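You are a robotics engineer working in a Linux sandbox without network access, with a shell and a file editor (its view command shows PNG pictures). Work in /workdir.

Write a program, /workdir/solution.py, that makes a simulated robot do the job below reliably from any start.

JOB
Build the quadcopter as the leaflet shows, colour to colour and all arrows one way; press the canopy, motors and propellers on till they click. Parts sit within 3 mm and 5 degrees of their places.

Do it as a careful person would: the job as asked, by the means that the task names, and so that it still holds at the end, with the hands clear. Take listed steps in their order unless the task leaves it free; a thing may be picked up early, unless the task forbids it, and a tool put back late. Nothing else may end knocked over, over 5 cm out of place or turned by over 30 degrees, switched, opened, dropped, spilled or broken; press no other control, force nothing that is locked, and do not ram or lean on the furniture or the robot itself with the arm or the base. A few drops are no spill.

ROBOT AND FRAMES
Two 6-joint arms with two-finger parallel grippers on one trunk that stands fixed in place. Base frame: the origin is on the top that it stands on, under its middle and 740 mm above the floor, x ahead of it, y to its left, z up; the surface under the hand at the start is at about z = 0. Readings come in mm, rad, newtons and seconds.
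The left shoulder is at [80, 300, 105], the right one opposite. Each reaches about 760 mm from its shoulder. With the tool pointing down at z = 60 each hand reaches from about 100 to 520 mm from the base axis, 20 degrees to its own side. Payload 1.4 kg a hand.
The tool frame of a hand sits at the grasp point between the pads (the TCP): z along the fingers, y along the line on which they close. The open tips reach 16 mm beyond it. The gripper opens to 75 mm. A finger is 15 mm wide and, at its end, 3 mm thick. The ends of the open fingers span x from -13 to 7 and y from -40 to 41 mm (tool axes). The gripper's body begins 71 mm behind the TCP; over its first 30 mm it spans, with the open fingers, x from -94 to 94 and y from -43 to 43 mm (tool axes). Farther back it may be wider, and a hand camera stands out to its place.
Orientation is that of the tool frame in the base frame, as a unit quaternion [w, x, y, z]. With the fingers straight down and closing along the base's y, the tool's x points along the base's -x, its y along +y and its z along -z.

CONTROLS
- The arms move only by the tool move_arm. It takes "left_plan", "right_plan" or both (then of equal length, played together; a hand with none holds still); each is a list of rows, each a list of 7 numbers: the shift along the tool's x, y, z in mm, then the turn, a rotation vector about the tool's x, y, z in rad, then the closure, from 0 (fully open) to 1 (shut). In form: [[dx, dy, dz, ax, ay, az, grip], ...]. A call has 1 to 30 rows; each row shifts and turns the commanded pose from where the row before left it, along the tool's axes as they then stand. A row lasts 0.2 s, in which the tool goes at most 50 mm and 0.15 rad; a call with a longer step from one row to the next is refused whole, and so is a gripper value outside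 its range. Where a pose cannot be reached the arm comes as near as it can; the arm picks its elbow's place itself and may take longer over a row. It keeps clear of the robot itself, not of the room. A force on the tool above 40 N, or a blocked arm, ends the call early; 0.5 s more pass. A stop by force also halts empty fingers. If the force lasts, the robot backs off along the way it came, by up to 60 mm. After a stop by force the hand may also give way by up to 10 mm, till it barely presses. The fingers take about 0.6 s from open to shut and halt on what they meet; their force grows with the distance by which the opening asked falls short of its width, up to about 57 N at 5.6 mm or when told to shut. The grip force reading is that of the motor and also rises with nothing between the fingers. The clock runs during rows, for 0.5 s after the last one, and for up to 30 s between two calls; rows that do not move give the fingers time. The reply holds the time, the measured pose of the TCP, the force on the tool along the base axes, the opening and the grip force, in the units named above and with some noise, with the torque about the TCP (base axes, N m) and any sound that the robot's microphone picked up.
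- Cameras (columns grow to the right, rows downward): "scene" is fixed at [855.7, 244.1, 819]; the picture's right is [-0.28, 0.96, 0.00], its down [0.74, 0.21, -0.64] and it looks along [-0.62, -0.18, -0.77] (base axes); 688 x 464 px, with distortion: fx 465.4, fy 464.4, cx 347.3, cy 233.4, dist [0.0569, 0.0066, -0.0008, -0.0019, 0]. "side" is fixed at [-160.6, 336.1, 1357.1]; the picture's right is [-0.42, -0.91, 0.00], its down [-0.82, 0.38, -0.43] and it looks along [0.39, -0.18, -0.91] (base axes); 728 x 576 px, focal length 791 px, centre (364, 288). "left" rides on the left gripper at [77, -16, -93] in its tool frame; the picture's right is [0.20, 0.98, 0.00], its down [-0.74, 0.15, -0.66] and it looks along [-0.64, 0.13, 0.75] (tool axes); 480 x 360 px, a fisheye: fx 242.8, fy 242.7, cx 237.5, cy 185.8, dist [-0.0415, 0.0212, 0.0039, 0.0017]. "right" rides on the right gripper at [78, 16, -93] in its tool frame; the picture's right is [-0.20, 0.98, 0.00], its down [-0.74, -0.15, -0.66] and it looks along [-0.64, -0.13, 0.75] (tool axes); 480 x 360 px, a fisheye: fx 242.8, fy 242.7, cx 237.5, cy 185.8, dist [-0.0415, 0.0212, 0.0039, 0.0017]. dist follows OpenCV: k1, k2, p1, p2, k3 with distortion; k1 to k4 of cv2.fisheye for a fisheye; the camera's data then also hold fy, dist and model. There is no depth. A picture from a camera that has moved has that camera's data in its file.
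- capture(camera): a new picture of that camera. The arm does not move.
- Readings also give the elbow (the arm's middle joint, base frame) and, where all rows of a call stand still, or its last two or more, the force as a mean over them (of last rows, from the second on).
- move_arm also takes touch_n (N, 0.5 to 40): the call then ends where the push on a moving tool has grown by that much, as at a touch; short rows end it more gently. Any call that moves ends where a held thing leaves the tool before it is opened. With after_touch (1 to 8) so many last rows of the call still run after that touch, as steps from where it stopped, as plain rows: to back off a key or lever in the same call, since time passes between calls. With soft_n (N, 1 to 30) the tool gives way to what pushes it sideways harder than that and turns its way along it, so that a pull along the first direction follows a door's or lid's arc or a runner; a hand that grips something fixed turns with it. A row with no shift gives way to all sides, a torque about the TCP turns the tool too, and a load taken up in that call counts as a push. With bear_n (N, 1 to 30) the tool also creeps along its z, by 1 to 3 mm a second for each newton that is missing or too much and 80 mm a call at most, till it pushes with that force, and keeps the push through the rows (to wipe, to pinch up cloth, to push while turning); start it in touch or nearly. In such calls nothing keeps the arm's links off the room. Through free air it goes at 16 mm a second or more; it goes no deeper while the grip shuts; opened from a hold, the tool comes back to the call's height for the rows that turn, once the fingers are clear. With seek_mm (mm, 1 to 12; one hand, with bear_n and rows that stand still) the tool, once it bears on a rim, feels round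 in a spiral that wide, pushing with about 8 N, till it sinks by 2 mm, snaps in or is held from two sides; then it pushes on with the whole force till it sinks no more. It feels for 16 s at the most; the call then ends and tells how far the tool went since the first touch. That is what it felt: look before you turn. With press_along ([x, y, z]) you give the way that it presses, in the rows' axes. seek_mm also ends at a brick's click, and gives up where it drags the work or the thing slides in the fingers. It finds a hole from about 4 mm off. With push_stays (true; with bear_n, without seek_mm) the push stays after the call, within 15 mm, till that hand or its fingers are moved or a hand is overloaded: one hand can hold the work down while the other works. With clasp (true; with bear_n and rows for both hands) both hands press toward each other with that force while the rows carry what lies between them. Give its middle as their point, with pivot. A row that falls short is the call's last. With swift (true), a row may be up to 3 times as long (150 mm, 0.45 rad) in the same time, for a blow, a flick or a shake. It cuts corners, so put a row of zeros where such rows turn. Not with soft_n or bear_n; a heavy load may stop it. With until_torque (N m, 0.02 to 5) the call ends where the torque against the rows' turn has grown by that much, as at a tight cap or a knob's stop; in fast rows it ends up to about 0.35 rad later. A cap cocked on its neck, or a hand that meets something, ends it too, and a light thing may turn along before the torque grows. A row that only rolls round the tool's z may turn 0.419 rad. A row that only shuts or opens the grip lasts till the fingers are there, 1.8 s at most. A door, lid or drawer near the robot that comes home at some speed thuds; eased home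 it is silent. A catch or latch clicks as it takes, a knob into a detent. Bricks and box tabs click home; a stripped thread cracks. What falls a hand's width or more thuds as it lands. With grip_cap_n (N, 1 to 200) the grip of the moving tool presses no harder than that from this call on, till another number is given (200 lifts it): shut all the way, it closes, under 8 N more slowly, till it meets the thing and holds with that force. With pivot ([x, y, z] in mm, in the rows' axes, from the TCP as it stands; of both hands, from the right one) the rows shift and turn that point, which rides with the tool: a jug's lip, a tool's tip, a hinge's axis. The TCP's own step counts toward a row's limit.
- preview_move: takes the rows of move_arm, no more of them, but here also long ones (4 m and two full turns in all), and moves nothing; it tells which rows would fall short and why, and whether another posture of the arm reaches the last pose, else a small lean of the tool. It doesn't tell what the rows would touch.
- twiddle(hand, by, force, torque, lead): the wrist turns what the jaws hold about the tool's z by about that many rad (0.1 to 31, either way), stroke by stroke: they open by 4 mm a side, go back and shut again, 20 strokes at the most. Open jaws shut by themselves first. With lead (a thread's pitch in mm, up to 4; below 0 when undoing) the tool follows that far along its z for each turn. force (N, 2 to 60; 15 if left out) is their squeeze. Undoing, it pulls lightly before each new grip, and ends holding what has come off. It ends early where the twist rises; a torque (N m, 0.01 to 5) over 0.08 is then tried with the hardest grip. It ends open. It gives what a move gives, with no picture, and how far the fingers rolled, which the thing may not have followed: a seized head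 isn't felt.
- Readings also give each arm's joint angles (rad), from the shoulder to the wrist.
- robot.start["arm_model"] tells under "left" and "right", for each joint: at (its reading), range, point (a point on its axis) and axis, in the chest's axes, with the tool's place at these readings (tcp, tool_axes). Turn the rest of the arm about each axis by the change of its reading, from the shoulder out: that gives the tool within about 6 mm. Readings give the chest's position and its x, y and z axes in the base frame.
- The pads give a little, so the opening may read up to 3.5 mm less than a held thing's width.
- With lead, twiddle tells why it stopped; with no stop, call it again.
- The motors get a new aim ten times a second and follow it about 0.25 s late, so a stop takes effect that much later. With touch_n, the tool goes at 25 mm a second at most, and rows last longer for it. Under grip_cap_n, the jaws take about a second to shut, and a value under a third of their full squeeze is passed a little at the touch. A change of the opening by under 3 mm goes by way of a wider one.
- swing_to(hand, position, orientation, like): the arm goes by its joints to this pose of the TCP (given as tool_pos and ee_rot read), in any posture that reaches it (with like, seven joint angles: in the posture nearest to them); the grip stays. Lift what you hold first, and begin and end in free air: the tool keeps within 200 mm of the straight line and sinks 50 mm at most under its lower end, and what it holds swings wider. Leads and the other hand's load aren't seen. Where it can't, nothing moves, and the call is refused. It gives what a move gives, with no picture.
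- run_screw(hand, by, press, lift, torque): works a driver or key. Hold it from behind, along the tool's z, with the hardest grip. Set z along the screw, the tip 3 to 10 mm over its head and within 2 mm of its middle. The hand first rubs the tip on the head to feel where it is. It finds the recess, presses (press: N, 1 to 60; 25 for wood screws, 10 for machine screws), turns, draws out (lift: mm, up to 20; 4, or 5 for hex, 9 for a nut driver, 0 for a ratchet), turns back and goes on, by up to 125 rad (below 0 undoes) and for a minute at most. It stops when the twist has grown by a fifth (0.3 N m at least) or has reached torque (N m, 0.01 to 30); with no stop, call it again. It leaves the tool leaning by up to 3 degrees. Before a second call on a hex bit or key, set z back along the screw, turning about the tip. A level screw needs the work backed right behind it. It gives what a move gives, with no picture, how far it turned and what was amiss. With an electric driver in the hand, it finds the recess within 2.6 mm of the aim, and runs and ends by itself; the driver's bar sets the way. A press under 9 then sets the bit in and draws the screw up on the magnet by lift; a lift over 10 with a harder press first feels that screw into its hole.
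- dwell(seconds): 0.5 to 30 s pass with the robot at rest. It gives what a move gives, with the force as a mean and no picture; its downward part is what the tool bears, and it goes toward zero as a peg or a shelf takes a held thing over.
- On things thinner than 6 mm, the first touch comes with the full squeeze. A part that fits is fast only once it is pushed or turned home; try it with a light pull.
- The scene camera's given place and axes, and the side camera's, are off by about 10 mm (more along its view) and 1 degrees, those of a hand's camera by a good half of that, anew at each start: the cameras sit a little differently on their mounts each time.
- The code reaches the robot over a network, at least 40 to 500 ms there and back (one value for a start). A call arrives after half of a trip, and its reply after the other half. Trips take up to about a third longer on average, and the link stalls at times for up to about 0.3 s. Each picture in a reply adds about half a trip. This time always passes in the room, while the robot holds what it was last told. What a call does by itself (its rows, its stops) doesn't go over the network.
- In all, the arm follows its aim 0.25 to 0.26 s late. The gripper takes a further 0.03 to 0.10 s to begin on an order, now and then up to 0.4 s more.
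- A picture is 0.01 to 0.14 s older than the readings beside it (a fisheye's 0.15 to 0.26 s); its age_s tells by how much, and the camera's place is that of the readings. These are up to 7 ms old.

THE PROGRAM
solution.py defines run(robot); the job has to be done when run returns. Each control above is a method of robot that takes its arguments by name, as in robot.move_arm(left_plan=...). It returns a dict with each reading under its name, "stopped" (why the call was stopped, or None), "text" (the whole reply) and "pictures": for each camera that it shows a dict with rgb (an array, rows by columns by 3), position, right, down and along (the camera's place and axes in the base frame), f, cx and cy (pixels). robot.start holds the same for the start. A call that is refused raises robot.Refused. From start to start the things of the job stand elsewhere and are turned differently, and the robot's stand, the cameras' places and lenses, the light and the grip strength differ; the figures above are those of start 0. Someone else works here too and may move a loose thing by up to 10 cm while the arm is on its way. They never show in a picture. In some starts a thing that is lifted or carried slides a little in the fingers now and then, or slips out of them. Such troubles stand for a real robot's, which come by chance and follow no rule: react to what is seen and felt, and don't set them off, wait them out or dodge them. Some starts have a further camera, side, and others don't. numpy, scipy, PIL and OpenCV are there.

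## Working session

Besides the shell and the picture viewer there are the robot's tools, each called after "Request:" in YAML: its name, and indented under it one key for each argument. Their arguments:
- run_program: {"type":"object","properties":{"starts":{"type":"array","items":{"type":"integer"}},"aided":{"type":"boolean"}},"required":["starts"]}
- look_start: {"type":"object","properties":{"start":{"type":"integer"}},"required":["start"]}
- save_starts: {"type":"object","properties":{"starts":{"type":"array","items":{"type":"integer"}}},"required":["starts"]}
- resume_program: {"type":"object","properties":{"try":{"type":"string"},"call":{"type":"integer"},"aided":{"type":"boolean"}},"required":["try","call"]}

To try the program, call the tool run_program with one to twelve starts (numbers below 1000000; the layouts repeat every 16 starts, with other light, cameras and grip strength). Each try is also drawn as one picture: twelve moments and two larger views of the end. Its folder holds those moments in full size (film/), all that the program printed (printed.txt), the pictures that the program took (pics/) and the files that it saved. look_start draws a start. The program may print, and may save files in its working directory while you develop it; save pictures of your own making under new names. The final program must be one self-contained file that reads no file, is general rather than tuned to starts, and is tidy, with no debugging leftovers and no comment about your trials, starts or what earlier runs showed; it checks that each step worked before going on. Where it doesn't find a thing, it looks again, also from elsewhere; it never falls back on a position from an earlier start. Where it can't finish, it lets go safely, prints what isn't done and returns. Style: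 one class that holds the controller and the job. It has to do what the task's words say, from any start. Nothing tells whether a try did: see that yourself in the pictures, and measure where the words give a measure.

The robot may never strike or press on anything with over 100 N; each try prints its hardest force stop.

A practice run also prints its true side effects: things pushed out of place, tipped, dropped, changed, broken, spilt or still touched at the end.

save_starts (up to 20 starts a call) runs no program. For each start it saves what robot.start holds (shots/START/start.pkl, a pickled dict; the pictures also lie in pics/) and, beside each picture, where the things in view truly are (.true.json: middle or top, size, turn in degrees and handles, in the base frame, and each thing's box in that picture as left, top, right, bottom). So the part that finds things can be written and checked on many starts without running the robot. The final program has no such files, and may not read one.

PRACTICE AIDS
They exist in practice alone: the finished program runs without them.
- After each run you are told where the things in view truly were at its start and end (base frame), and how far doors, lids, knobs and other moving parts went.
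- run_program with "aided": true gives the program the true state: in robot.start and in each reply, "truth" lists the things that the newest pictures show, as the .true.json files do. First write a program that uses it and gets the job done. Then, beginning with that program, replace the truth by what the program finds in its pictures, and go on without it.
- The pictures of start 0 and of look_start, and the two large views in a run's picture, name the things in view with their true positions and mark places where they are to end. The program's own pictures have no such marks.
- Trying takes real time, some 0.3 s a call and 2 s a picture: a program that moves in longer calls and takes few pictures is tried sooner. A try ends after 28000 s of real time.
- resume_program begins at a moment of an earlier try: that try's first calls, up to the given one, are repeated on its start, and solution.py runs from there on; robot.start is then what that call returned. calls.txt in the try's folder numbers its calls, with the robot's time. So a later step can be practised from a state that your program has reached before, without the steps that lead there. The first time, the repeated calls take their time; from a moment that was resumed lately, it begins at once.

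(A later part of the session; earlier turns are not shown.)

```bash
cd /workdir/runs/019_start1; ls | head -5; head -c 23000 dbg.txt | cut -c1-210
```

```text
bare0258.png
bare0405.png
calls.txt
dbg.txt
film
camera left 0.96 [ 77.3 -17.1 -89. ]
camera right 0.88 [ 77.1  12.8 -97.6]
1 r look_from>choose>take_turn>park>travel [ 225.7 -414.7  130.3] w 75.0 F [ 3 -2  1] 
3 l look_from>travel [349.6 372.1 148.2] w 75.0 F [-5 -1 -3] 
4 l look_from LOOK ba89 bo?49L gmo?40L ymo67 gpr?24L bpr?38L (0.6s)
6 l look_from>travel [337.4 186.9 148.8] w 75.0 F [-4  2 -3] 
7 l look_from LOOK fr?86L ba74 bo80 ca?30L rmo81 gmo77 ymo85 rpr?51L gpr?19L ypr90 (1.3s)
9 l look_from>travel [216.2  46.3 149.2] w 75.0 F [-2  3 -3] 
10 l look_from LOOK fr79 bo61 rmo74 ymo67 ypr91 (0.9s)
12 l look_from>travel [ 75.8 128.5 139.5] w 75.0 F [ 2 -3  1] 
13 l look_from LOOK fr78 bo56 ca?14L (0.4s)
15 l look_from>travel [214.9 228.1 140.8] w 75.0 F [ 2 -2  2] 
16 l look_from LOOK fr74 bo68 ymo69 rpr?94L ypr76 (0.2s)
18 l look_from>travel [198.3 398.6 141.8] w 75.0 F [2 1 1] 
19 l look_from LOOK bo66 (0.1s)
21 r look_from>travel [ 352.4 -372.7  149.3] w 75.0 F [-3  1 -2] 
22 r look_from LOOK ca71 gpr94 bpr84 (0.7s)
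24 r look_from>travel [ 338.2 -187.9  151. ] w 75.0 F [-4 -2 -2] 
25 r look_from LOOK fr82 ca76 rmo?27 rpr100 gpr91 ypr74 bpr78 (0.3s)
27 r look_from>travel [218.2 -48.3 150.8] w 75.0 F [ 1 -1  0] 
28 r look_from LOOK fr85 ca60 rmo?36 rpr97 ypr94 (0.2s)
30 r look_from>travel [  74.4 -128.7  139.4] w 75.0 F [1 3 2] 
31 r look_from LOOK fr84 rmo?24 bmo?48L rpr95 (0.2s)
33 r look_from>travel [ 212.7 -227.5  139.8] w 75.0 F [3 2 2] 
34 r look_from LOOK fr86 ca57 bmo77 bpr72 (0.3s)
36 r look_from>travel [ 199.9 -397.3  139.7] w 75.0 F [ 1 -2  0] 
37 r look_from LOOK ca65 bmo85 bpr84 (0.1s)
== PICK battery left [475.9 241.4   0.3] tilt 0.1 lean 10 10 q [ 0.1  0.6  1.4  0.9  1.5 -0.4] (0.2s)
39 l pick>travel [473.3 242.9  95.5] w 75.0 F [-8  0 -3] 
40 l pick>confirm LOOK ba95 gmo?40 ymo82 ypr97 (0.1s)
41 l pick>settle>move [473.  243.1  42.8] w 42.0 F [-6  1 -2] 
42 l pick>confirm LOOK ba87 gmo?47L ymo91 ypr89 (0.3s)
43 l pick>settle>move [473.5 243.3  26.9] w 42.0 F [0 0 2] 
44 l pick>settle>move [474.7 243.6  26.3] w 42.0 F [-2  0  1] 
45 l pick>set_fingers [475.6 243.6  26.5] w 26.9 F [-4  0  0] 
46 l pick>rise>move [474.9 243.1 102.2] w 26.9 F [-12   1  -5] 
47 l pick LOOK ba35 gmo59 ymo84 ypr99 (0.5s)
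    local [ 2.1  0.  26.8] [ 0.   0.3 -0.3] sd [0.8 0.4 0.7 1.7 1.4 1.8]
49 l insert>travel [168.5 -16.  105.6] w 26.9 F [0 1 0] rel [-1.1  1.5 62.8] tilt 0.4 yaw 0.0
50 l insert>confirm LOOK fr83 ba45 ymo58 bmo76 (0.1s)
    local [ 2.1  0.  26.8] [ 0.   0.1 -0.3] sd [0.7 0.4 0.7 1.7 1.4 1.5]
    TRUE [-1.2  1.9] [79.0, 97.0] tilt 0 yaw 0.0 frame [179.0, -16.0, 22.0] 83.0
51 l insert>enter>settle>move [168.9 -14.8  54.7] w 26.9 F [1 1 2] rel [ 0.3  1.3 11.8] tilt 0.6 yaw -0.1
52 l insert>enter>confirm LOOK fr75 ba45 bo?16 bmo80 (0.2s)
    local [ 2.1  0.  26.8] [-0.   0.  -0.2] sd [0.7 0.4 0.7 1.7 1.2 1.4]
    TRUE [0.7 2.1] [28.0, 46.0] tilt 0 yaw 0.0 frame [179.0, -16.0, 22.0] 83.0
53 l insert>enter>line_up [169.7 -16.3  54.4] w 26.9 F [-1  0 -1] rel [-1.1  0.  11.6] tilt 0.4 yaw 0.1
54 l insert>enter [169.  -15.4  47.1] w 26.9 F [0 2 1] rel [0.3 1.1 4.3] tilt 1.4 yaw 0.1
55 l insert>enter>lower>move [169.2 -14.7  42.7] w 26.9 F [1 0 4] rel [ 1.   1.1 -0.1] tilt 1.5 yaw 0.1
56 l insert>press [169.4 -14.5  42.5] w 26.9 F [-1  1  4] rel [ 1.3  0.8 -0.3] tilt 1.6 yaw 0.1
57 l insert>press [170.3 -14.5  42.9] w 26.9 F [0 1 1] rel [ 1.3 -0.1  0.1] tilt 1.4 yaw 0.2
58 l let_go>set_fingers [170.1 -14.5  42.9] w 38.9 F [ 0 -1  1] 
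59 l let_go>move [167.  -14.8  65.1] w 38.9 F [ 1  0 -3] 
60 l let_go>rise>move [167.  -15.3  94.2] w 38.9 F [ 1 -1 -2] 
61 l  LOOK fr85 ba87 rmo?0 bmo72 rpr98 (0.2s)
    TRUE [-0.1  1. ] [16.0, 34.0] tilt 0 yaw 0.0 frame [179.0, -15.0, 22.0] 83.0
== SITS battery True [ 0.4  0.9 -0.1] tilt 1.4 yaw 0.3
== PICK board left [327.8 256.    6.5] tilt 6.1 lean 0 0 q [0.1 0.2 2.  0.9 1.7 0.6] (0.2s)
63 l pick>travel [331.3 247.8  98.4] w 74.9 F [-5  0 -2] 
64 l pick>confirm LOOK bo74 gmo?0 ymo92 ypr?39L (0.2s)
65 l pick>settle>move [331.4 247.6  47.8] w 34.9 F [ 0 -1  2] 
66 l pick>confirm LOOK bo73 gmo?0 ymo89 (0.1s)
67 l pick>settle>move [330.9 248.   26.5] w 34.9 F [ 0 -1  2] 
68 l pick>set_fingers [330.7 247.5  26.2] w 21.0 F [-1  1  2] 
69 l pick>rise>move [331.4 247.7 100.9] w 21.0 F [ 0  0 -2] 
70 l pick LOOK bo74 gmo?0 ymo87 ypr51 (0.1s)
    local [-0.5  8.  20.3] [0.2 0.3 0.2] sd [0.2 0.1 0.3 0.5 0.4 0.3]
72 l insert>travel [165.6 -14.4 100.4] w 21.0 F [0 0 0] rel [-1.4 -0.5 44.1] tilt 0.5 yaw 0.2
73 l insert>confirm LOOK fr83 bo49 rmo?31 rpr99 ypr95 (0.2s)
    local [-0.5  8.  20.3] [0.1 0.3 0.2] sd [0.2 0.1 0.2 0.4 0.4 0.3]
    TRUE [-1.1  0.9] [81.0, 95.0] tilt 0 yaw 0.0 frame [179.0, -15.0, 22.0] 83.0
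74 l insert>enter>settle>move [164.4 -12.4  65.4] w 21.0 F [0 1 0] rel [0.7 1.2 9.1] tilt 0.2 yaw 0.2
75 l insert>enter>confirm LOOK fr84 bo63 rmo52 rpr98 ypr87 (0.2s)
    local [-0.5  8.  20.3] [0.2 0.3 0.2] sd [0.2 0.1 0.2 0.4 0.4 0.3]
    TRUE [0.7 2.1] [45.0, 60.0] tilt 1 yaw 0.0 frame [179.0, -15.0, 22.0] 83.0
76 l insert>enter>line_up [166.6 -13.5  65. ] w 21.0 F [-1  1  0] rel [-0.1 -1.2  8.7] tilt 0.1 yaw 0.2
77 l insert>enter>line_up [164.2 -13.   65.4] w 21.0 F [-1  1 -1] rel [0.1 1.3 9. ] tilt 0.4 yaw -0.2
78 l insert>enter>line_up [165.6 -13.3  65.5] w 21.0 F [-1  2 -1] rel [-0.1 -0.2  9.2] tilt 0.1 yaw 0.2
79 l insert>enter [165.1 -12.9  60.2] w 21.0 F [-1  2  0] rel [0.6 0.5 3.8] tilt 1.0 yaw 0.1
80 l insert>enter>lower>move [165.3 -13.1  56.5] w 21.0 F [-1  0  1] rel [0.4 0.3 0.2] tilt 1.0 yaw 0.1
81 l insert>press [166.  -12.8  55.9] w 21.0 F [-1  0  4] rel [ 0.8 -0.3 -0.5] tilt 1.0 yaw 0.2
82 l insert>press [165.5 -12.8  56.2] w 21.0 F [0 3 0] rel [ 0.8  0.1 -0.2] tilt 1.1 yaw 0.1
83 l let_go>set_fingers [165.5 -12.9  56.2] w 33.0 F [-1  2 -1] 
84 l let_go>move [166.7 -14.2  78.2] w 33.0 F [ 0  0 -3] 
85 l let_go>rise>move [166.8 -15.   92.9] w 33.0 F [ 0  0 -3] 
86 l  LOOK fr84 bo67 rmo?34 rpr98 ypr92 (0.2s)
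    TRUE [0. 0.] [36.0, 50.0] tilt 0 yaw 0.0 frame [178.0, -15.0, 22.0] 83.0
== SITS board True [-0.1  0.1 -0.6] tilt 0.2 yaw -0.6
87 l pick>plan>choose>take_turn>park>travel [223.4 416.  130.7] w 33.0 F [3 1 0] 
== PICK canopy right [ 382.2 -256.3    3.5] tilt 0.5 lean 10 10 q [0.1 0.2 1.9 0.8 1.6 0.2] (0.2s)
89 r pick>travel [ 381.  -255.7   95.1] w 75.0 F [-5 -1 -1] 
90 r pick>confirm LOOK ca77 rmo?22 rpr80 gpr97 bpr82 (0.1s)
91 r pick>settle>move [ 377.9 -256.1   74.8] w 69.0 F [-5  0  1] 
92 r pick>confirm LOOK ca76 rmo?0 rpr90 gpr91 bpr77 (0.1s)
93 r pick>settle>move [ 378.8 -256.4   42. ] w 69.0 F [0 0 2] 
94 r pick>settle>move [ 378.9 -255.6   41.4] w 69.0 F [2 0 1] 
95 r pick>set_fingers [ 379.1 -255.8   41.2] w 54.2 F [ 3 -1  3] 
96 r pick>rise>move [ 378.6 -256.6  113.1] w 54.2 F [ 1 -1 -2] 
97 r pick LOOK ca44 rmo?35 rpr91 gpr?0 bpr84 (0.1s)
    local [ 3.   0.1 37.2] [-0.  -0.9 -0. ] sd [0.3 0.3 0.3 0.4 0.5 0.4]
100 r insert>travel [177.9 -11.5 115.1] w 54.2 F [0 2 1] rel [ 3.1 -1.1 61.8] tilt 0.2 yaw -0.2
101 r insert>confirm LOOK fr83 ca86 (0.2s)
    local [ 2.9  0.1 37.2] [-0.1 -1.  -0.1] sd [0.2 0.2 0.2 0.3 0.3 0.3]
    TRUE [ 4.3 -2.5] [78.0, 123.0] tilt 0 yaw 0.0 frame [178.0, -15.0, 22.0] 83.0
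102 r insert>enter>settle>move [177.2 -15.   83.3] w 54.2 F [2 1 2] rel [-0.6 -1.1 30. ] tilt 0.3 yaw -0.2
103 r insert>enter>confirm LOOK fr84 ca90 (0.2s)
    local [ 2.9  0.1 37.2] [-0.1 -1.  -0.1] sd [0.1 0.2 0.1 0.3 0.3 0.3]
    TRUE [ 0.1 -1. ] [46.0, 91.0] tilt 0 yaw 0.0 frame [178.0, -15.0, 22.0] 83.0
104 r insert>enter>line_up [176.8 -14.8  82.2] w 54.2 F [-1 -3 -2] rel [-0.3 -0.4 28.9] tilt 0.2 yaw 0.1
105 r insert>enter>line_up [176.8 -14.4  82.2] w 54.2 F [ 0 -1 -1] rel [ 0.2 -0.3 28.9] tilt 0.2 yaw 0.1
106 r insert>enter>line_up [176.6 -14.2  82.3] w 54.2 F [-1 -1  0] rel [ 0.3 -0.1 29. ] tilt 0.2 yaw -0.1
107 r insert>enter>line_up [176.8 -14.5  82.3] w 54.2 F [ 0 -2  0] rel [ 0.1 -0.3 29. ] tilt 0.2 yaw -0.1
108 r insert>enter>line_up [177.3 -13.9  82.6] w 54.2 F [ 0 -2  0] rel [ 0.9 -0.7 29.3] tilt 0.3 yaw 0.2
109 r insert>enter [176.4 -14.5  73.9] w 54.2 F [-1  0  1] rel [-0.9  0.4 20.6] tilt 1.5 yaw 0.2
110 r insert>enter>lower>move [176.7 -15.7  65. ] w 54.2 F [0 1 2] rel [-2.2 -0.1 11.7] tilt 1.7 yaw 0.1
111 r insert>enter>lower>move [176.  -16.6  56.4] w 54.2 F [0 1 2] rel [-3.2  0.5  3.1] tilt 1.7 yaw 0.0
112 r insert>enter>lower>move [176.  -16.7  54.4] w 54.2 F [1 2 4] rel [-3.2  0.5  1.1] tilt 1.6 yaw 0.1
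113 r insert>fasten>press [176.1 -14.9  53.9] w 54.2 F [-1  0  4] rel [-1.2  0.5  0.6] tilt 1.3 yaw 0.2 heard: snap
114 r insert>fasten>press [177.  -14.6  54.7] w 54.2 F [1 0 0] rel [-0.7 -0.4  1.5] tilt 1.1 yaw 0.1
115 r let_go>set_fingers [176.8 -14.4  54.6] w 66.2 F [1 2 1] 
116 r let_go>move [181.  -13.6  77. ] w 66.2 F [ 0  1 -2] 
117 r let_go>rise>move [181.  -13.4  94. ] w 66.2 F [-1  0 -2] 
118 r  LOOK fr87 ca84 (0.2s)
    TRUE [0. 0.] [16.0, 61.0] tilt 0 yaw 1.0 frame [178.0, -14.0, 22.0] 83.0
== SITS canopy True [-0.1 -0.3  0.9] tilt 0.5 yaw 0.1
120 r pick>plan>choose>take_turn>park>travel [ 224.3 -413.7  129.5] w 66.2 F [ 2 -1  1] 
== PICK red motor left [317.5 -61.    7.8] tilt 90.8 lean 56 56 q [ 0.8  0.9  1.   1.5  1.  -2. ] (0.1s)
122 l pick>travel [336.1 -52.4  95.2] w 75.0 F [-6  5 -3] 
123 l pick>confirm LOOK fr78 rmo80 bmo53 rpr89 gpr92 (0.4s)
!! red motor: the red motor is not where it was last seen
124 l recover>rise>move [339.4 -53.1 103.6] w 75.0 F [ 2 -1  2] 
126 l recover LOOK fr77 rmo89 bmo73 rpr86 gpr88 (0.2s)
127 l pick>plan>choose>take_turn>park>travel [224.3 414.2 129.4] w 75.0 F [2 1 2] 
== PICK red motor right [326.1  20.3  -1.2] tilt 0.3 lean 0 0 q [0.9 0.8 1.1 1.2 1.6 0.1] (0.2s)
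129 r pick>travel [326.2  22.1  97.1] w 75.0 F [-4 -6 -2] 
130 r pick>confirm LOOK rmo90 ymo69 rpr90 ypr79 (0.1s)
131 r pick>settle>move [325.6  19.2  49.1] w 25.9 F [4 4 2] 
132 r pick>settle>move [326.8  19.5  52.5] w 25.9 F [0 1 0] 
133 r pick>confirm LOOK rmo90 rpr78 ypr90 (0.1s)
134 r pick>settle>move [325.8  18.8  22.1] w 25.9 F [-2 -2  0] 
135 r pick>settle>move [326.3  19.8  24.5] w 25.9 F [ 0 -1 -2] 
136 r pick>settle>move [326.4  20.9  25.2] w 25.9 F [5 5 0] 
137 r pick>set_fingers [326.4  20.9  25.5] w 15.5 F [3 4 0] 
138 r pick>rise>move [330.2  26.1 104.7] w 15.5 F [-5 -8 -3] 
139 r pick LOOK rmo67 rpr90 ypr?0 (0.1s)
    local [-0.  -0.  26.9] [-0.  -0.1  0.2] sd [0.6 0.4 0.7 0.9 1.1 4.7]
141 r insert>travel [227.4 -83.5 105.2] w 15.5 F [3 3 2] rel [-0.1 -0.5 62.2] tilt 0.2 yaw 14.5
142 r insert>confirm LOOK fr81 rmo66 bmo90 rpr81 gpr81 ypr92 (0.3s)
    local [-0.  -0.1 26.9] [-0.  -0.3  0.2] sd [0.5 0.3 0.6 0.8 0.9 4.1]
    TRUE [-0.8 -1.1] [80.0, 110.0] tilt 0 yaw 38.0 frame [178.0, -14.0, 22.0] 83.0
143 r insert>enter>settle>move [227.4 -82.9  56.1] w 15.5 F [-1 -1  2] rel [ 0.3 -0.4 13.2] tilt 0.1 yaw 14.6
144 r insert>enter>confirm LOOK fr67 rmo69 bmo88 gpr81 ypr70 (0.3s)
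    local [ 0.  -0.1 26.8] [ 0.  -0.3  0. ] sd [0.5 0.3 0.6 0.8 0.8 3.7]
    TRUE [ 0.2 -1. ] [31.0, 61.0] tilt 0 yaw 38.0 frame [178.0, -14.0, 22.0] 83.0
145 r insert>enter>line_up [228.3 -81.4  55.4] w 15.5 F [ 0 -1  0] rel [ 1.9 -1.1 12.6] tilt 0.2 yaw 14.9
146 r insert>enter>line_up [228.2 -81.9  55.6] w 15.5 F [-1  0  1] rel [ 1.4 -1.  12.8] tilt 0.3 yaw 14.5
147 r insert>enter [226.5 -82.9  47.6] w 15.5 F [-1 -1  0] rel [-0.5  1.   4.8] tilt 1.7 yaw 14.6
148 r insert>enter>lower>move [226.4 -82.7  43.4] w 15.5 F [0 0 2] rel [-0.4  1.2  0.6] tilt 1.8 yaw 14.6
149 r insert>fasten>press [225.8 -82.4  42.4] w 15.5 F [-1  0  3] rel [-0.2  1.8 -0.4] tilt 1.8 yaw 14.7
150 r insert>fasten>press [226.2 -82.5  42.1] w 15.5 F [0 1 6] rel [-0.2  1.4 -0.7] tilt 1.8 yaw 14.6
151 r insert>fasten>press [226.8 -82.9  41.7] w 15.5 F [0 0 8] rel [-0.5  0.8 -1.1] tilt 1.8 yaw 14.4
152 r insert>fasten>press [226.7 -83.   41.2] w 15.5 F [ 0  1 13] rel [-0.6  0.9 -1.6] tilt 1.8 yaw 14.5
153 r insert>fasten>press [226.3 -82.7  40.6] w 15.5 F [ 0 -1 18] rel [-0.4  1.3 -2.2] tilt 1.8 yaw 14.6
154 r insert>fasten>press [226.7 -83.6  42.4] w 15.5 F [ 0 -1  1] rel [-1.2  0.8 -0.4] tilt 1.9 yaw 14.6
155 r insert>fasten>bears_frame>move [226.8 -83.6  46.5] w 15.5 F [-1  2 -3] rel [-1.3  0.7  3.7] tilt 1.9 yaw 14.5
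157 r insert>fasten>bears_frame>move [226.4 -83.1  42.7] w 15.5 F [0 1 2] rel [-0.8  1.2 -0.1] tilt 1.9 yaw 14.5
!! pull test red motor False
159 r insert>move [227.2 -83.7  53.6] w 15.5 F [ 0  1 -2] rel [-1.4  0.3 10.8] tilt 1.9 yaw 14.4
!! attempt 1 red motor
160 r insert>enter>settle>move [227.2 -83.2  55.7] w 15.5 F [3 3 1] rel [-0.2 -0.2 12.9] tilt 0.1 yaw 14.7
161 r insert>enter>confirm LOOK fr69 rmo66 bmo91 gpr87 ypr79 (0.3s)
    local [ 0.1 -0.1 26.5] [ 0.  -0.7  0. ] sd [0.7 0.4 1.  0.9 1.2 3.4]
    TRUE [ 0.2 -1. ] [31.0, 61.0] tilt 0 yaw 38.0 frame [178.0, -14.0, 22.0] 83.0
162 r insert>enter>line_up [227.6 -83.   55.4] w 15.5 F [-1  0  0] rel [ 0.4 -1.2 12.9] tilt 0.3 yaw 14.9
163 r insert>enter>line_up [227.3 -82.5  55.5] w 15.5 F [ 0 -1  0] rel [ 1.  -0.8 12.9] tilt 0.4 yaw 14.5
164 r insert>enter [226.4 -84.5  46.5] w 15.5 F [-1  0  0] rel [-2.   0.5  4. ] tilt 1.8 yaw 14.4
165 r insert>enter>lower>move [225.8 -83.5  42.8] w 15.5 F [0 0 2] rel [-1.   1.1  0.3] tilt 1.8 yaw 14.7
166 r insert>fasten>press [225.7 -83.8  42.2] w 15.5 F [-1 -2  3] rel [-1.3  1.2 -0.3] tilt 1.9 yaw 14.6
167 r insert>fasten>press [225.7 -83.5  41.9] w 15.5 F [0 0 6] rel [-1.   1.2 -0.6] tilt 1.8 yaw 14.6
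168 r insert>fasten>press [225.9 -83.8  41.6] w 15.5 F [ 0 -1  9] rel [-1.3  1.  -0.9] tilt 1.8 yaw 14.6
169 r insert>fasten>press [226.3 -84.   41.1] w 15.5 F [-1  0 13] rel [-1.5  0.6 -1.4] tilt 1.8 yaw 14.5
170 r insert>fasten>press [225.9 -83.7  40.6] w 15.5 F [-1 -1 18] rel [-1.2  0.9 -1.9] tilt 1.8 yaw 14.6
171 r insert>fasten>press [225.9 -83.9  42.6] w 15.5 F [0 0 1] rel [-1.4  1.   0.1] tilt 1.9 yaw 14.5
172 r insert>fasten>bears_frame>move [226.4 -83.6  47.2] w 15.5 F [ 0  0 -3] rel [-1.   0.5  4.7] tilt 1.7 yaw 14.5
174 r insert>fasten>bears_frame>move [225.2 -83.5  42.2] w 15.5 F [0 0 2] rel [-0.9  1.6 -0.3] tilt 1.5 yaw 14.7
!! pull test red motor False
176 r insert>move [225.9 -84.4  53.9] w 15.5 F [ 1  1 -3] rel [-1.9  0.8 11.4] tilt 1.6 yaw 14.4
!! attempt 2 red motor
177 r insert>enter>settle>move [226.8 -83.3  54.9] w 15.5 F [3 4 1] rel [-0.1 -0.3 12.3] tilt 0.1 yaw 14.8
178 r insert>enter>confirm LOOK fr67 rmo65 bmo92 gpr81 ypr63 (0.3s)
    local [ 0.3 -0.1 26.2] [ 0.1 -0.7  0. ] sd [0.7 0.4 1.1 0.9 1.3 3.2]
    TRUE [1.1 0.1] [30.0, 60.0] tilt 0 yaw 38.0 frame [178.0, -15.0, 22.0] 83.0
179 r insert>enter>line_up [227.5 -83.1  54.4] w 15.5 F [ 0  1 -1] rel [ 0.8 -1.4 12.2] tilt 0.1 yaw 15.1
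180 r insert>enter>line_up [227.  -83.   54.4] w 15.5 F [-1  0 -1] rel [ 0.8 -0.8 12.2] tilt 0.2 yaw 15.2
181 r insert>enter>line_up [227.3 -83.9  54.8] w 15.5 F [1 0 0] rel [-0.2 -1.3 12.6] tilt 0.2 yaw 15.2
182 r insert>enter [226.  -85.1  47.6] w 15.5 F [-2 -2  0] rel [-2.1  0.2  5.5] tilt 1.8 yaw 15.2
183 r insert>enter>lower>move [225.6 -85.   43. ] w 15.5 F [0 0 1] rel [-2.1  0.6  0.8] tilt 1.9 yaw 15.3
184 r insert>fasten>press [225.3 -85.1  41.9] w 15.5 F [0 1 4] rel [-2.3  1.  -0.3] tilt 1.9 yaw 15.3
185 r insert>fasten>press [225.6 -85.1  41.6] w 15.5 F [0 0 7] rel [-2.2  0.7 -0.6] tilt 1.9 yaw 15.3
186 r insert>fasten>press [225.8 -85.2  41.3] w 15.5 F [0 0 9] rel [-2.3  0.4 -0.9] tilt 1.9 yaw 15.2
187 r insert>fasten>press [226.  -85.4  41. ] w 15.5 F [ 0  0 13] rel [-2.5  0.2 -1.2] tilt 1.9 yaw 15.1
188 r insert>fasten>press [225.7 -85.4  40.7] w 15.5 F [-2  0 17] rel [-2.5  0.5 -1.5] tilt 1.9 yaw 15.2
189 r insert>fasten>press [225.4 -85.2  42.6] w 15.5 F [0 2 2] rel [-2.4  0.8  0.4] tilt 1.9 yaw 15.3
190 r insert>fasten>bears_frame>move [226.3 -85.7  46.8] w 15.5 F [ 0  0 -2] rel [-2.7 -0.2  4.7] tilt 1.8 yaw 15.1
192 r insert>fasten>bears_frame>move [225.1 -85.5  42.9] w 15.5 F [0 0 3] rel [-2.6  1.   0.8] tilt 1.7 yaw 15.2
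!! pull test red motor False
194 r insert>move [225.8 -86.2  53.3] w 15.5 F [ 0  0 -3] rel [-3.1  0.1 11.1] tilt 1.6 yaw 15.0
!! attempt 3 red motor
195 r insert>enter>settle>move [226.6 -83.9  55.3] w 15.5 F [2 3 0] rel [-0.2 -0.6 13.1] tilt 0.2 yaw 14.9
196 r insert>enter>confirm LOOK fr68 rmo66 bmo90 gpr80 ypr64 (0.3s)
    local [ 0.3 -0.1 25.8] [ 0.2 -1.1  0. ] sd [0.8 0.4 1.2 1.  1.2 3. ]
    TRUE [ 2.2 -0.9] [30.0, 61.0] tilt 0 yaw 39.0 frame [178.0, -16.0, 22.0] 82.0
197 r insert>enter>line_up [227.3 -82.9  55.2] w 15.5 F [ 0  0 -1] rel [ 2.7 -1.5 13.4] tilt 0.7 yaw 15.6
198 r insert>enter [225.  -84.8  46.9] w 15.5 F [-1 -3  1] rel [-0.2  1.   5.1] tilt 1.4 yaw 15.6
199 r insert>enter>lower>move [225.  -85.3  42.4] w 15.5 F [1 0 2] rel [-0.7  0.9  0.6] tilt 1.5 yaw 15.5
200 r insert>fasten>press [224.9 -85.3  42.2] w 15.5 F [2 1 6] rel [-0.7  0.9  0.4] tilt 1.5 yaw 15.5
201 r insert>fasten>press [225.3 -85.5  41.9] w 15.5 F [0 0 5] rel [-0.9  0.5  0.1] tilt 1.5 yaw 15.4
202 r insert>fasten>press [225.4 -85.5  41.7] w 15.5 F [0 0 9] rel [-0.9  0.4 -0.1] tilt 1.5 yaw 15.4
203 r insert>fasten>press [225.3 -85.4  41.3] w 15.5 F [-1  1 13] rel [-0.8  0.6 -0.5] tilt 1.5 yaw 15.4
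204 r insert>fasten>press [225.1 -85.7  40.7] w 15.5 F [-2 -2 17] rel [-1.2  0.8 -1.1] tilt 1.6 yaw 15.4
205 r insert>fasten>press [225.6 -86.   42.3] w 15.5 F [0 1 2] rel [-1.3  0.1  0.5] tilt 1.5 yaw 15.3
206 r insert>fasten>bears_frame>move [225.4 -86.5  47.2] w 15.5 F [ 0  1 -3] rel [-1.8  0.3  5.4] tilt 1.3 yaw 15.3
208 r insert>fasten>bears_frame>move [225.3 -86.5  42.8] w 15.5 F [0 0 2] rel [-1.8  0.4  1. ] tilt 1.2 yaw 15.3
!! pull test red motor False
210 r insert>move [225.9 -87.1  53.2] w 15.5 F [ 0  2 -3] rel [-2.2 -0.3 11.4] tilt 1.2 yaw 15.1
!! attempt 4 red motor
211 r insert>enter>settle>move [225.7 -84.6  55. ] w 15.5 F [2 3 1] rel [ 0.8 -0.1 13.1] tilt 0.3 yaw 15.0
212 r insert>enter>confirm LOOK fr66 rmo71 bmo86 gpr76 ypr?46 (0.3s)
    local [ 0.5 -0.1 25.6] [ 0.2 -1.3 -0. ] sd [0.8 0.4 1.2 1.  1.2 2.9]
    TRUE [ 1.  -0.1] [30.0, 60.0] tilt 0 yaw 39.0 frame [178.0, -16.0, 22.0] 82.0
213 r insert>enter>line_up [225.1 -84.5  54.3] w 15.5 F [0 0 0] rel [ 1.4  0.5 12.6] tilt 0.3 yaw 15.3
214 r insert>enter [224.2 -85.7  47.8] w 15.5 F [-2 -3  1] rel [-0.5  1.6  6.2] tilt 1.1 yaw 15.2
215 r insert>enter>lower>move [223.3 -86.   42.4] w 15.5 F [1 1 3] rel [-1.1  2.4  0.8] tilt 1.3 yaw 15.5
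216 r insert>fasten>press [223.2 -86.1  42.2] w 15.5 F [2 1 4] rel [-1.2  2.5  0.6] tilt 1.4 yaw 15.4
217 r insert>fasten>press [223.5 -86.2  41.9] w 15.5 F [0 0 6] rel [-1.2  2.2  0.3] tilt 1.4 yaw 15.4
218 r insert>fasten>press [223.9 -86.6  41.9] w 15.5 F [-1  0  9] rel [-1.5  1.7  0.3] tilt 1.3 yaw 15.2
219 r insert>fasten>press [224.  -86.6  41.5] w 15.5 F [-1  0 13] rel [-1.5  1.7 -0. ] tilt 1.4 yaw 15.2
220 r insert>fasten>press [223.2 -86.4  40.7] w 15.5 F [ 0  0 18] rel [-1.5  2.4 -0.9] tilt 1.5 yaw 15.4
221 r insert>fasten>press [223.9 -87.1  42.4] w 15.5 F [1 1 2] rel [-2.   1.7  0.9] tilt 1.5 yaw 15.2
222 r insert>fasten>bears_frame>move [223.9 -88.1  47.6] w 15.5 F [ 0  0 -2] rel [-2.9  1.5  6. ] tilt 1.3 yaw 15.2
224 r insert>fasten>bears_frame>move [223.1 -87.2  42.4] w 15.5 F [0 1 2] rel [-2.2  2.4  0.8] tilt 1.2 yaw 15.2
!! pull test red motor False
226 r insert>move [223.  -87.6  53.5] w 15.5 F [-2 -3 -3] rel [-2.5  2.3 11.9] tilt 1.0 yaw 15.2
!! attempt 5 red motor
227 r insert>enter>settle>move [225.8 -84.9  54.9] w 15.5 F [2 4 0] rel [ 1.1 -0.2 13.3] tilt 0.3 yaw 15.0
228 r insert>enter>confirm LOOK fr74 rmo70 bmo90 gpr78 ypr?48 (0.3s)
    local [ 0.6 -0.1 25.4] [ 0.3 -1.4 -0.2] sd [0.8 0.4 1.2 1.  1.2 2.8]
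    TRUE [ 3.3 -2. ] [30.0, 60.0] tilt 0 yaw 39.0 frame [177.0, -17.0, 22.0] 81.0
229 r insert>enter>line_up [226.2 -85.8  55. ] w 15.5 F [1 1 0] rel [ 1.5 -2.4 13.6] tilt 0.4 yaw 15.5
230 r insert>enter [225.  -87.7  48.2] w 15.5 F [-2 -2  2] rel [-1.2 -1.1  6.8] tilt 1.6 yaw 15.4
231 r insert>enter>lower>move [223.1 -88.9  42.3] w 15.5 F [-1  0  2] rel [-2.9  0.5  1. ] tilt 1.8 yaw 15.4
232 r insert>fasten>press [222.8 -88.8  42.2] w 15.5 F [0 1 4] rel [-2.8  0.9  0.9] tilt 1.8 yaw 15.5
233 r insert>fasten>press [222.9 -88.7  41.9] w 15.5 F [1 1 6] rel [-2.7  0.8  0.6] tilt 1.8 yaw 15.5
234 r insert>fasten>press [223.1 -88.4  41.5] w 15.5 F [0 0 9] rel [-2.3  0.6  0.2] tilt 1.7 yaw 15.5
235 r insert>fasten>press [223.5 -88.8  41.1] w 15.5 F [ 0  0 13] rel [-2.7  0.3 -0.2] tilt 1.8 yaw 15.4
236 r insert>fasten>press [223.4 -88.8  40.7] w 15.5 F [ 0  2 18] rel [-2.7  0.3 -0.6] tilt 1.7 yaw 15.2
237 r insert>fasten>press [222.9 -88.7  42.7] w 15.5 F [0 0 1] rel [-2.6  0.8  1.4] tilt 1.7 yaw 15.5
238 r insert>fasten>bears_frame>move [223.2 -89.4  47.9] w 15.5 F [ 0 -1 -2] rel [-3.3  0.4  6.5] tilt 1.7 yaw 15.2
240 r insert>fasten>bears_frame>move [222.1 -89.6  42.8] w 15.5 F [-1  0  2] rel [-3.7  1.5  1.5] tilt 2.0 yaw 15.4
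!! pull test red motor False
242 r insert>move [222.2 -90.1  53.2] w 15.5 F [ 0  1 -2] rel [-4.2  1.3 11.9] tilt 1.8 yaw 15.4
!! attempt 6 red motor
243 r insert>enter>settle>move [224.  -87.7  54.4] w 15.5 F [2 4 1] rel [-0.8 -0.4 13.1] tilt 0.2 yaw 14.8
244 r insert>enter>confirm LOOK fr70 rmo59 bmo92 gpr68 ypr?0 (0.3s)
    local [ 0.8 -0.1 25.2] [ 0.4 -1.2 -0.2] sd [0.8 0.4 1.2 1.  1.2 2.7]
    TRUE [ 3.1 -1.2] [29.0, 60.0] tilt 1 yaw 39.0 frame [177.0, -19.0, 22.0] 80.0
245 r insert>enter>line_up [223.8 -87.   53.8] w 15.5 F [0 1 0] rel [ 2.9 -0.1 12.6] tilt 0.2 yaw 15.7
246 r insert>enter [221.4 -89.8  46.9] w 15.5 F [-2 -2  1] rel [-1.1  2.1  5.8] tilt 2.1 yaw 15.8
247 r insert>enter>lower>move [221.4 -90.3  42.4] w 15.5 F [1 0 2] rel [-1.6  2.   1.3] tilt 2.2 yaw 15.8
248 r insert>fasten>press [221.  -90.   42.3] w 15.5 F [2 2 5] rel [-1.4  2.5  1.2] tilt 2.2 yaw 15.7
249 r insert>fasten>press [221.3 -90.1  42. ] w 15.5 F [0 2 7] rel [-1.4  2.2  0.9] tilt 2.2 yaw 15.7
250 r insert>fasten>press [221.4 -90.2  41.6] w 15.5 F [ 0  0 10] rel [-1.5  2.   0.5] tilt 2.1 yaw 15.7
251 r insert>fasten>press [221.3 -90.1  41.2] w 15.5 F [ 1  1 14] rel [-1.4  2.1  0.1] tilt 2.2 yaw 15.7
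252 r insert>fasten>press [221.5 -90.1  40.5] w 15.5 F [ 1  2 18] rel [-1.5  2.  -0.6] tilt 2.2 yaw 15.7
253 r insert>fasten>press [221.2 -91.   42.8] w 15.5 F [2 3 2] rel [-2.4  2.1  1.7] tilt 2.3 yaw 15.6
254 r insert>fasten>bears_frame>move [221.5 -91.3  46.8] w 15.5 F [ 1  0 -3] rel [-2.8  1.8  5.7] tilt 2.5 yaw 15.6
256 r insert>fasten>bears_frame>move [221.  -90.8  42.7] w 15.5 F [0 0 2] rel [-2.2  2.4  1.6] tilt 2.4 yaw 15.6
!! pull test red motor False
258 r insert>move [221.  -91.4  53.3] w 15.5 F [ 0  1 -3] rel [-2.8  2.3 12.2] tilt 2.2 yaw 15.5
!! put down red motor
260 r put_down>travel [301.8  64.3 103.6] w 15.5 F [-4 -9 -3] 
261 r put_down>settle>move [296.9  59.2  36.7] w 15.5 F [0 0 2] 
262 r put_down>settle>move [297.1  58.2  35.2] w 15.5 F [-4 -6 -1] 
263 r put_down>lower>move [296.8  56.9  27.2] w 15.5 F [1 3 1] 
264 r put_down>lower>move [296.4  55.6  25. ] w 15.5 F [5 8 4] 
265 r put_down>press [295.8  55.2  24.7] w 15.5 F [-1  0  0] 
266 r put_down>let_go>set_fingers [295.9  55.7  25.
```

View /workdir/runs/019_start1/film.png

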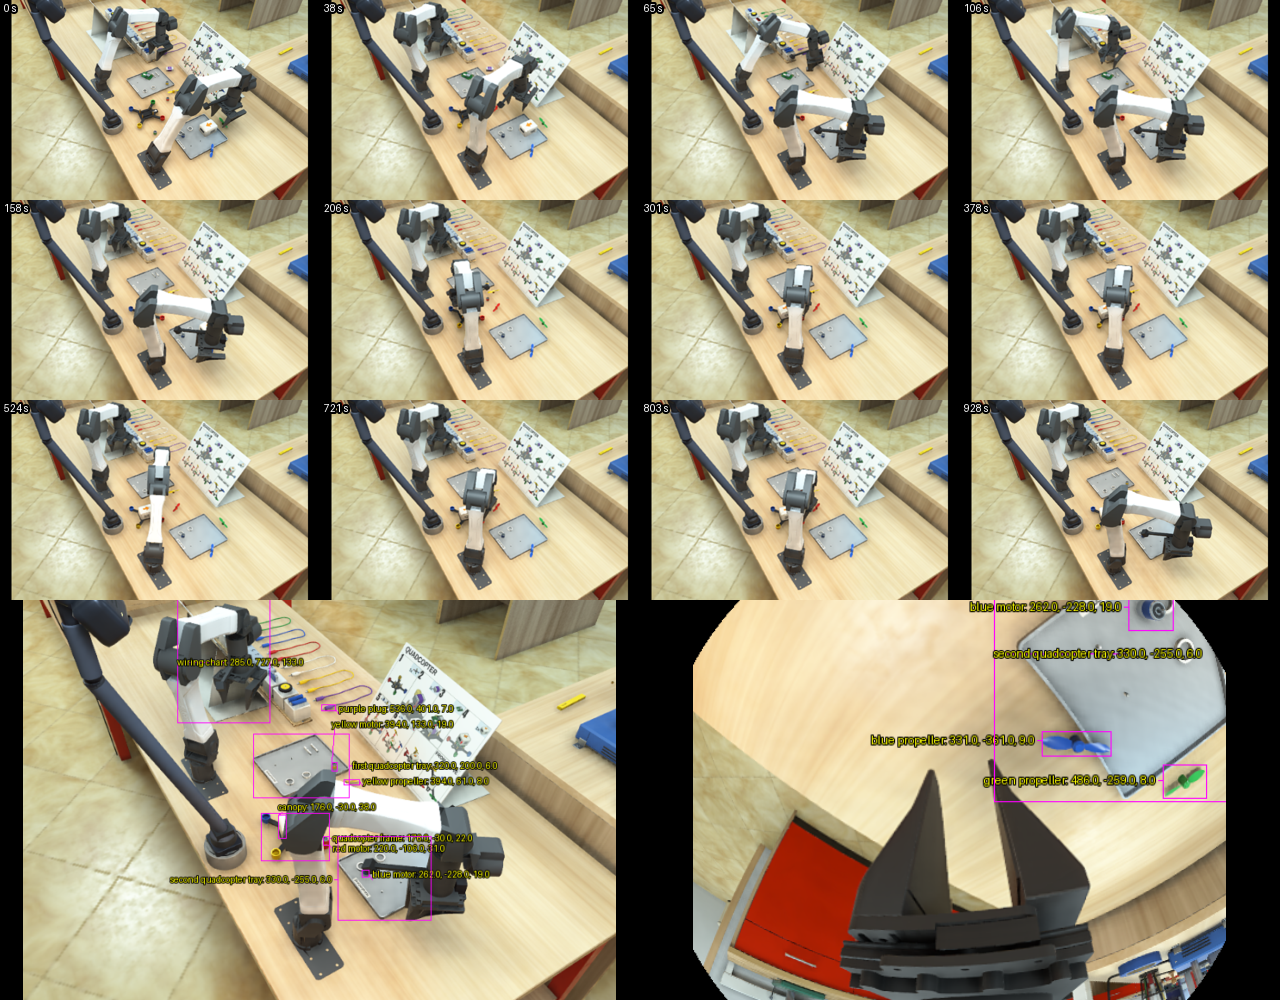

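```bash
cd /workdir/runs/019_start1; awk '$1+0>=266 && $1+0<=296 {p=1} $1+0>296 && $1+0<412 {p=0} $1+0>=412 {p=1} $1+0>446 {p=0} p' dbg.txt | cut -c1-190; cd /workdir; export OMP_NUM_THREADS=1; cat dev/sh.py; python dev/sh.py 019_start1 7 133 144 443
```

```text
266 r put_down>let_go>set_fingers [295.9  55.7  25.3] w 27.4 F [-1  0  0] 
267 r put_down>let_go>move [297.3  56.8  50.8] w 27.4 F [-2 -3 -1] 
268 r put_down>let_go>rise>move [303.   65.   94.2] w 27.4 F [-5 -7 -4] 
269 r put_down LOOK rmo86 ymo84 rpr83 ypr82 (0.1s)
== PICK red motor right [293.9  55.2   0.1] tilt 0.1 lean 0 0 q [ 1.   0.8  1.1  1.2  1.6 -0. ] (0.3s)
271 r pick>travel [295.   54.8  93.4] w 75.0 F [-2 -2 -2] 
272 r pick>confirm LOOK rmo92 ymo77 rpr81 ypr85 (0.1s)
273 r pick>settle>move [294.1  52.5  55.6] w 25.9 F [4 6 2] 
274 r pick>confirm LOOK rmo89 rpr77 ypr95 (0.1s)
275 r pick>settle>move [294.   53.7  30.1] w 25.9 F [2 1 1] 
276 r pick>settle>move [294.9  52.9  27. ] w 25.9 F [2 2 0] 
277 r pick>settle>move [295.6  55.5  30.4] w 25.9 F [ 2  2 -2] 
278 r pick>settle>move [294.3  52.2  24.7] w 25.9 F [2 4 1] 
279 r pick>set_fingers [293.9  52.1  24.6] w 15.5 F [ 0 -2 -1] 
280 r pick>rise>move [297.8  58.1 100.6] w 15.5 F [-4 -8 -3] 
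281 r pick LOOK rmo70 rpr80 ypr92 (0.1s)
    local [-1.9  0.  24.6] [ 0.3 -0.5 -0.3] sd [0.6 0.4 0.6 0.9 1.1 4.7]
283 r insert>travel [221.2 -94.3 103.8] w 15.5 F [2 3 1] rel [-2.8 -0.7 63.2] tilt 0.2 yaw -15.4
284 r insert>confirm LOOK fr80 rmo62 bmo85 rpr?9 bpr?33 (0.3s)
    local [-1.9  0.  24.6] [ 0.3 -0.5 -0.8] sd [0.5 0.3 0.6 0.8 0.9 4.1]
    TRUE [ 0.3 -3. ] [79.0, 109.0] tilt 1 yaw 9.0 frame [176.0, -20.0, 22.0] 79.0
285 r insert>enter>settle>move [218.2 -93.7  52.1] w 15.5 F [0 1 2] rel [-1.3  1.4 11.5] tilt 0.3 yaw -15.2
286 r insert>enter>confirm LOOK fr84 rmo66 bmo86 gpr68 (0.3s)
    local [-2.  -0.  24.6] [ 0.3 -0.6 -0.5] sd [0.5 0.3 0.6 0.8 0.8 3.7]
    TRUE [ 0.1 -2. ] [27.0, 57.0] tilt 1 yaw 8.0 frame [176.0, -20.0, 22.0] 79.0
287 r insert>enter>line_up [220.7 -91.4  51.2] w 15.5 F [1 0 0] rel [ 1.6 -1.3 10.6] tilt 0.2 yaw -15.8
288 r insert>enter>line_up [219.3 -92.6  51.5] w 15.5 F [ 1  1 -1] rel [ 0.1 -0.  10.8] tilt 0.3 yaw -15.8
289 r insert>enter>line_up [220.2 -92.   51.3] w 15.5 F [1 0 0] rel [ 0.9 -0.8 10.6] tilt 0.1 yaw -15.8
290 r insert>enter [218.3 -93.9  44.3] w 15.5 F [-1 -2  0] rel [-2.   1.   3.6] tilt 1.8 yaw -15.8
291 r insert>enter>lower>move [217.7 -93.1  42.2] w 15.5 F [-2 -1  3] rel [-1.3  1.8  1.5] tilt 1.8 yaw -15.7
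292 r insert>fasten>press [218.1 -93.4  42.1] w 15.5 F [1 1 6] rel [-1.5  1.4  1.4] tilt 1.8 yaw -15.7
293 r insert>fasten>press [218.6 -93.9  41.9] w 15.5 F [0 1 8] rel [-1.8  0.8  1.2] tilt 1.7 yaw -15.9
294 r insert>fasten>press [218.2 -93.6  41.5] w 15.5 F [-3 -2  8] rel [-1.7  1.2  0.8] tilt 1.8 yaw -15.8
295 r insert>fasten>press [218.3 -93.9  41.1] w 15.5 F [-1 -1 13] rel [-2.   1.   0.5] tilt 1.8 yaw -15.8
296 r insert>fasten>press [218.1 -93.9  40.6] w 15.5 F [-1  0 19] rel [-2.1  1.2 -0.1] tilt 1.9 yaw -15.7
412 r put_down>let_go>set_fingers [161.8 114.6  25.3] w 27.6 F [-2 -3 -2] 
413 r put_down>let_go>move [161.4 115.   49.7] w 27.6 F [-1 -5 -1] 
414 r put_down>let_go>rise>move [162.8 115.9  96. ] w 27.6 F [-2 -8 -3] 
415 r put_down LOOK fr90 rmo91 ymo76 rpr96 ypr99 (0.3s)
== PICK red motor right [161.9 117.4   0.1] tilt 0.1 lean 0 0 q [1.3 0.8 1.  1.2 1.6 0.1] (0.3s)
417 r pick>travel [164.8 118.5  95.4] w 75.0 F [-1 -7 -2] 
418 r pick>confirm LOOK fr87 rmo93 ymo74 rpr89 ypr97 (0.3s)
419 r pick>settle>move [162.7 115.9  54.7] w 25.1 F [ 4 11  1] 
420 r pick>confirm LOOK fr78 rmo86 ymo79 ypr96 (0.4s)
421 r pick>settle>move [162.6 116.1  29. ] w 25.1 F [2 4 2] 
422 r pick>settle>move [163.3 116.6  29.6] w 25.1 F [ 0 -4 -2] 
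423 r pick>settle>move [162.9 117.1  29.8] w 25.1 F [0 0 1] 
424 r pick>set_fingers [162.9 117.5  29.6] w 15.5 F [1 5 2] 
425 r pick>rise>move [164.9 116.9 107.5] w 15.5 F [-2 -7 -3] 
426 r pick LOOK fr90 rmo64 ymo75 rpr86 ypr96 (0.3s)
    local [ 0.4  0.  29.7] [ 0.1 -0.1 -0. ] sd [0.5 0.3 0.7 0.9 1.1 4.8]
428 r insert>travel [ 214.3 -106.1  106.6] w 15.5 F [2 4 0] rel [-2.3 -0.3 60.9] tilt 0.4 yaw -0.3
429 r insert>confirm LOOK fr79 rmo70 bmo85 rpr85 gpr83 (0.3s)
    local [ 0.3 -0.  29.7] [ 0.2 -0.2  0.4] sd [0.5 0.3 0.6 0.8 0.9 4.2]
    TRUE [-2.  -0.7] [78.0, 108.0] tilt 1 yaw 23.0 frame [176.0, -29.0, 22.0] 75.0
430 r insert>enter>settle>move [ 214.9 -104.9   59.1] w 15.5 F [-1  0  2] rel [-1.1 -0.4 13.4] tilt 0.3 yaw -0.2
431 r insert>enter>confirm LOOK fr65 rmo79 bmo87 gpr93 (0.3s)
    local [ 0.3 -0.  29.7] [ 0.3 -0.3  0.9] sd [0.4 0.3 0.6 0.8 0.8 3.7]
    TRUE [-0.  -0.2] [30.0, 60.0] tilt 0 yaw 24.0 frame [176.0, -29.0, 22.0] 75.0
432 r insert>enter>line_up [ 215.6 -102.3   57.6] w 15.5 F [1 1 2] rel [ 1.9 -0.3 11.9] tilt 0.3 yaw -0.7
433 r insert>enter>line_up [ 215.9 -103.4   57.2] w 15.5 F [0 1 0] rel [ 1.  -0.9 11.6] tilt 0.3 yaw -0.9
434 r insert>enter [ 214.  -104.5   50.9] w 15.5 F [-1 -1  1] rel [-1.4  1.   5.2] tilt 1.4 yaw -0.8
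435 r insert>enter>lower>move [ 213.6 -103.9   46.6] w 15.5 F [0 0 3] rel [-1.   1.6  0.9] tilt 1.7 yaw -0.7
436 r insert>fasten>press [ 214.1 -104.4   45.3] w 15.5 F [0 0 2] rel [-1.4  1.  -0.3] tilt 1.7 yaw -0.8 heard: snap
437 r insert>fasten>press [ 214.5 -104.9   45.5] w 15.5 F [ 1  2 -1] rel [-1.8  0.5 -0.1] tilt 1.8 yaw -1.0
438 r let_go>set_fingers [ 214.5 -104.8   45.4] w 27.4 F [0 0 1] 
439 r let_go>move [ 214.9 -106.4   68.2] w 27.4 F [ 0  0 -2] 
440 r let_go>rise>move [ 213.6 -108.    92.4] w 27.4 F [ 0  1 -3] 
441 r  LOOK fr77 rmo87 bmo85 gpr80 ypr98 (0.3s)
    TRUE [-0.  -0.2] [16.0, 46.0] tilt 0 yaw 23.0 frame [176.0, -30.0, 22.0] 75.0
== SITS red motor True [-0.9  0.4 -0.2] tilt 1.7 yaw -0.9
!! green motor: no hand can take it where it lies
442 r recover>rise>move [ 212.5 -108.8   92.9] w 27.4 F [-2 -2 -2] 
444 r recover LOOK fr75 bmo85 gpr80 ypr98 (0.3s)
!! green motor: no hand can take it where it lies
445 r recover>rise>move [ 210.9 -109.1   93.5] w 27.4 F [ 0 -1 -2] 
import sys; from util import *
d=glob.glob(f'../runs/{sys.argv[1]}')[0]; N=[int(a) for a in sys.argv[2:]]
sheet([cv2.imread(f'{d}/o{n:04d}.jpg')[:560,120:840] for n in N],3 if len(N)!=4 else 2,'../v/a.png',.8 if len(N)>4 else 1,N)Traceback (most recent call last):
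  File "/workdir/dev/sh.py", line 2, in <module>
    d=glob.glob(f'../runs/{sys.argv[1]}')[0]; N=[int(a) for a in sys.argv[2:]]
      ~~~~~~~~~~~~~~~~~~~~~~~~~~~~~~~~~~~^^^
IndexError: list index out of range
```

View /workdir/v/a.png

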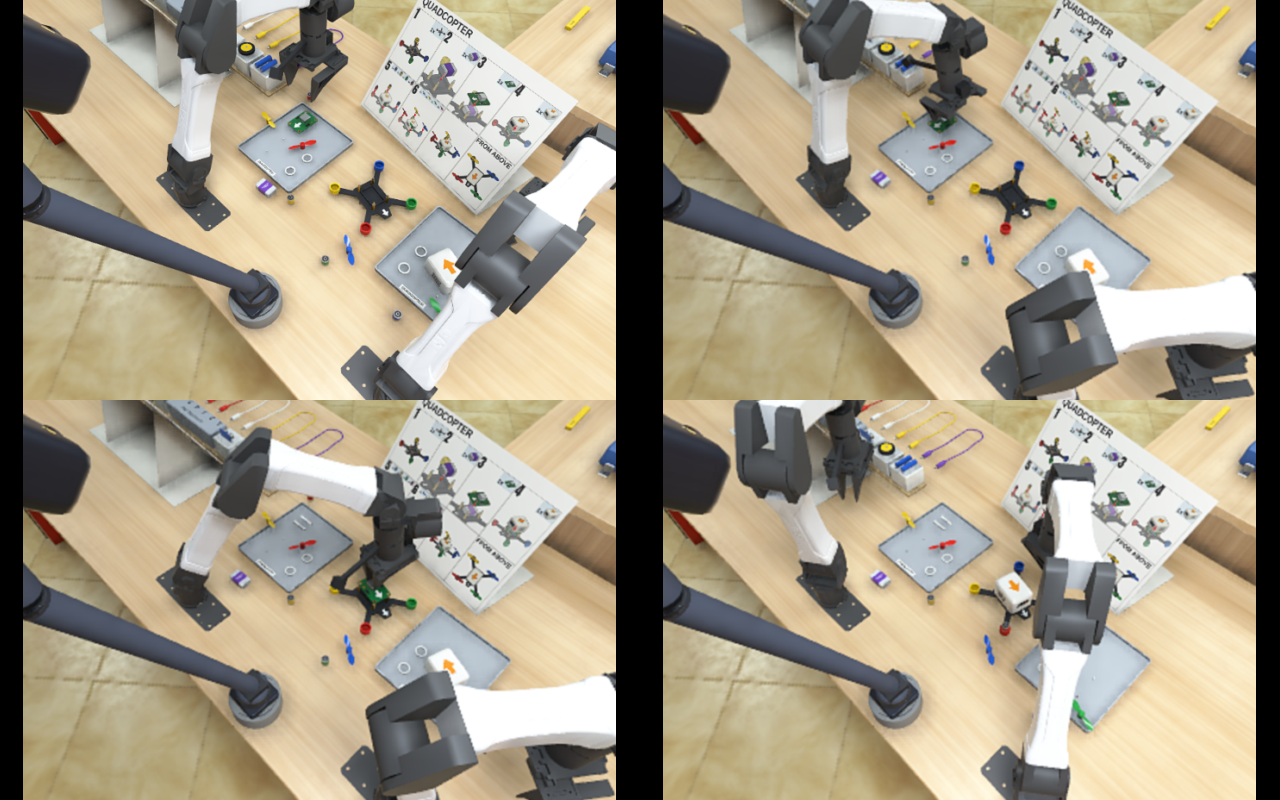

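```bash
cd /workdir/dev; export OMP_NUM_THREADS=1; python sh.py 019_start1 7 47 28 31 34 25
```

```text
(no output)
```

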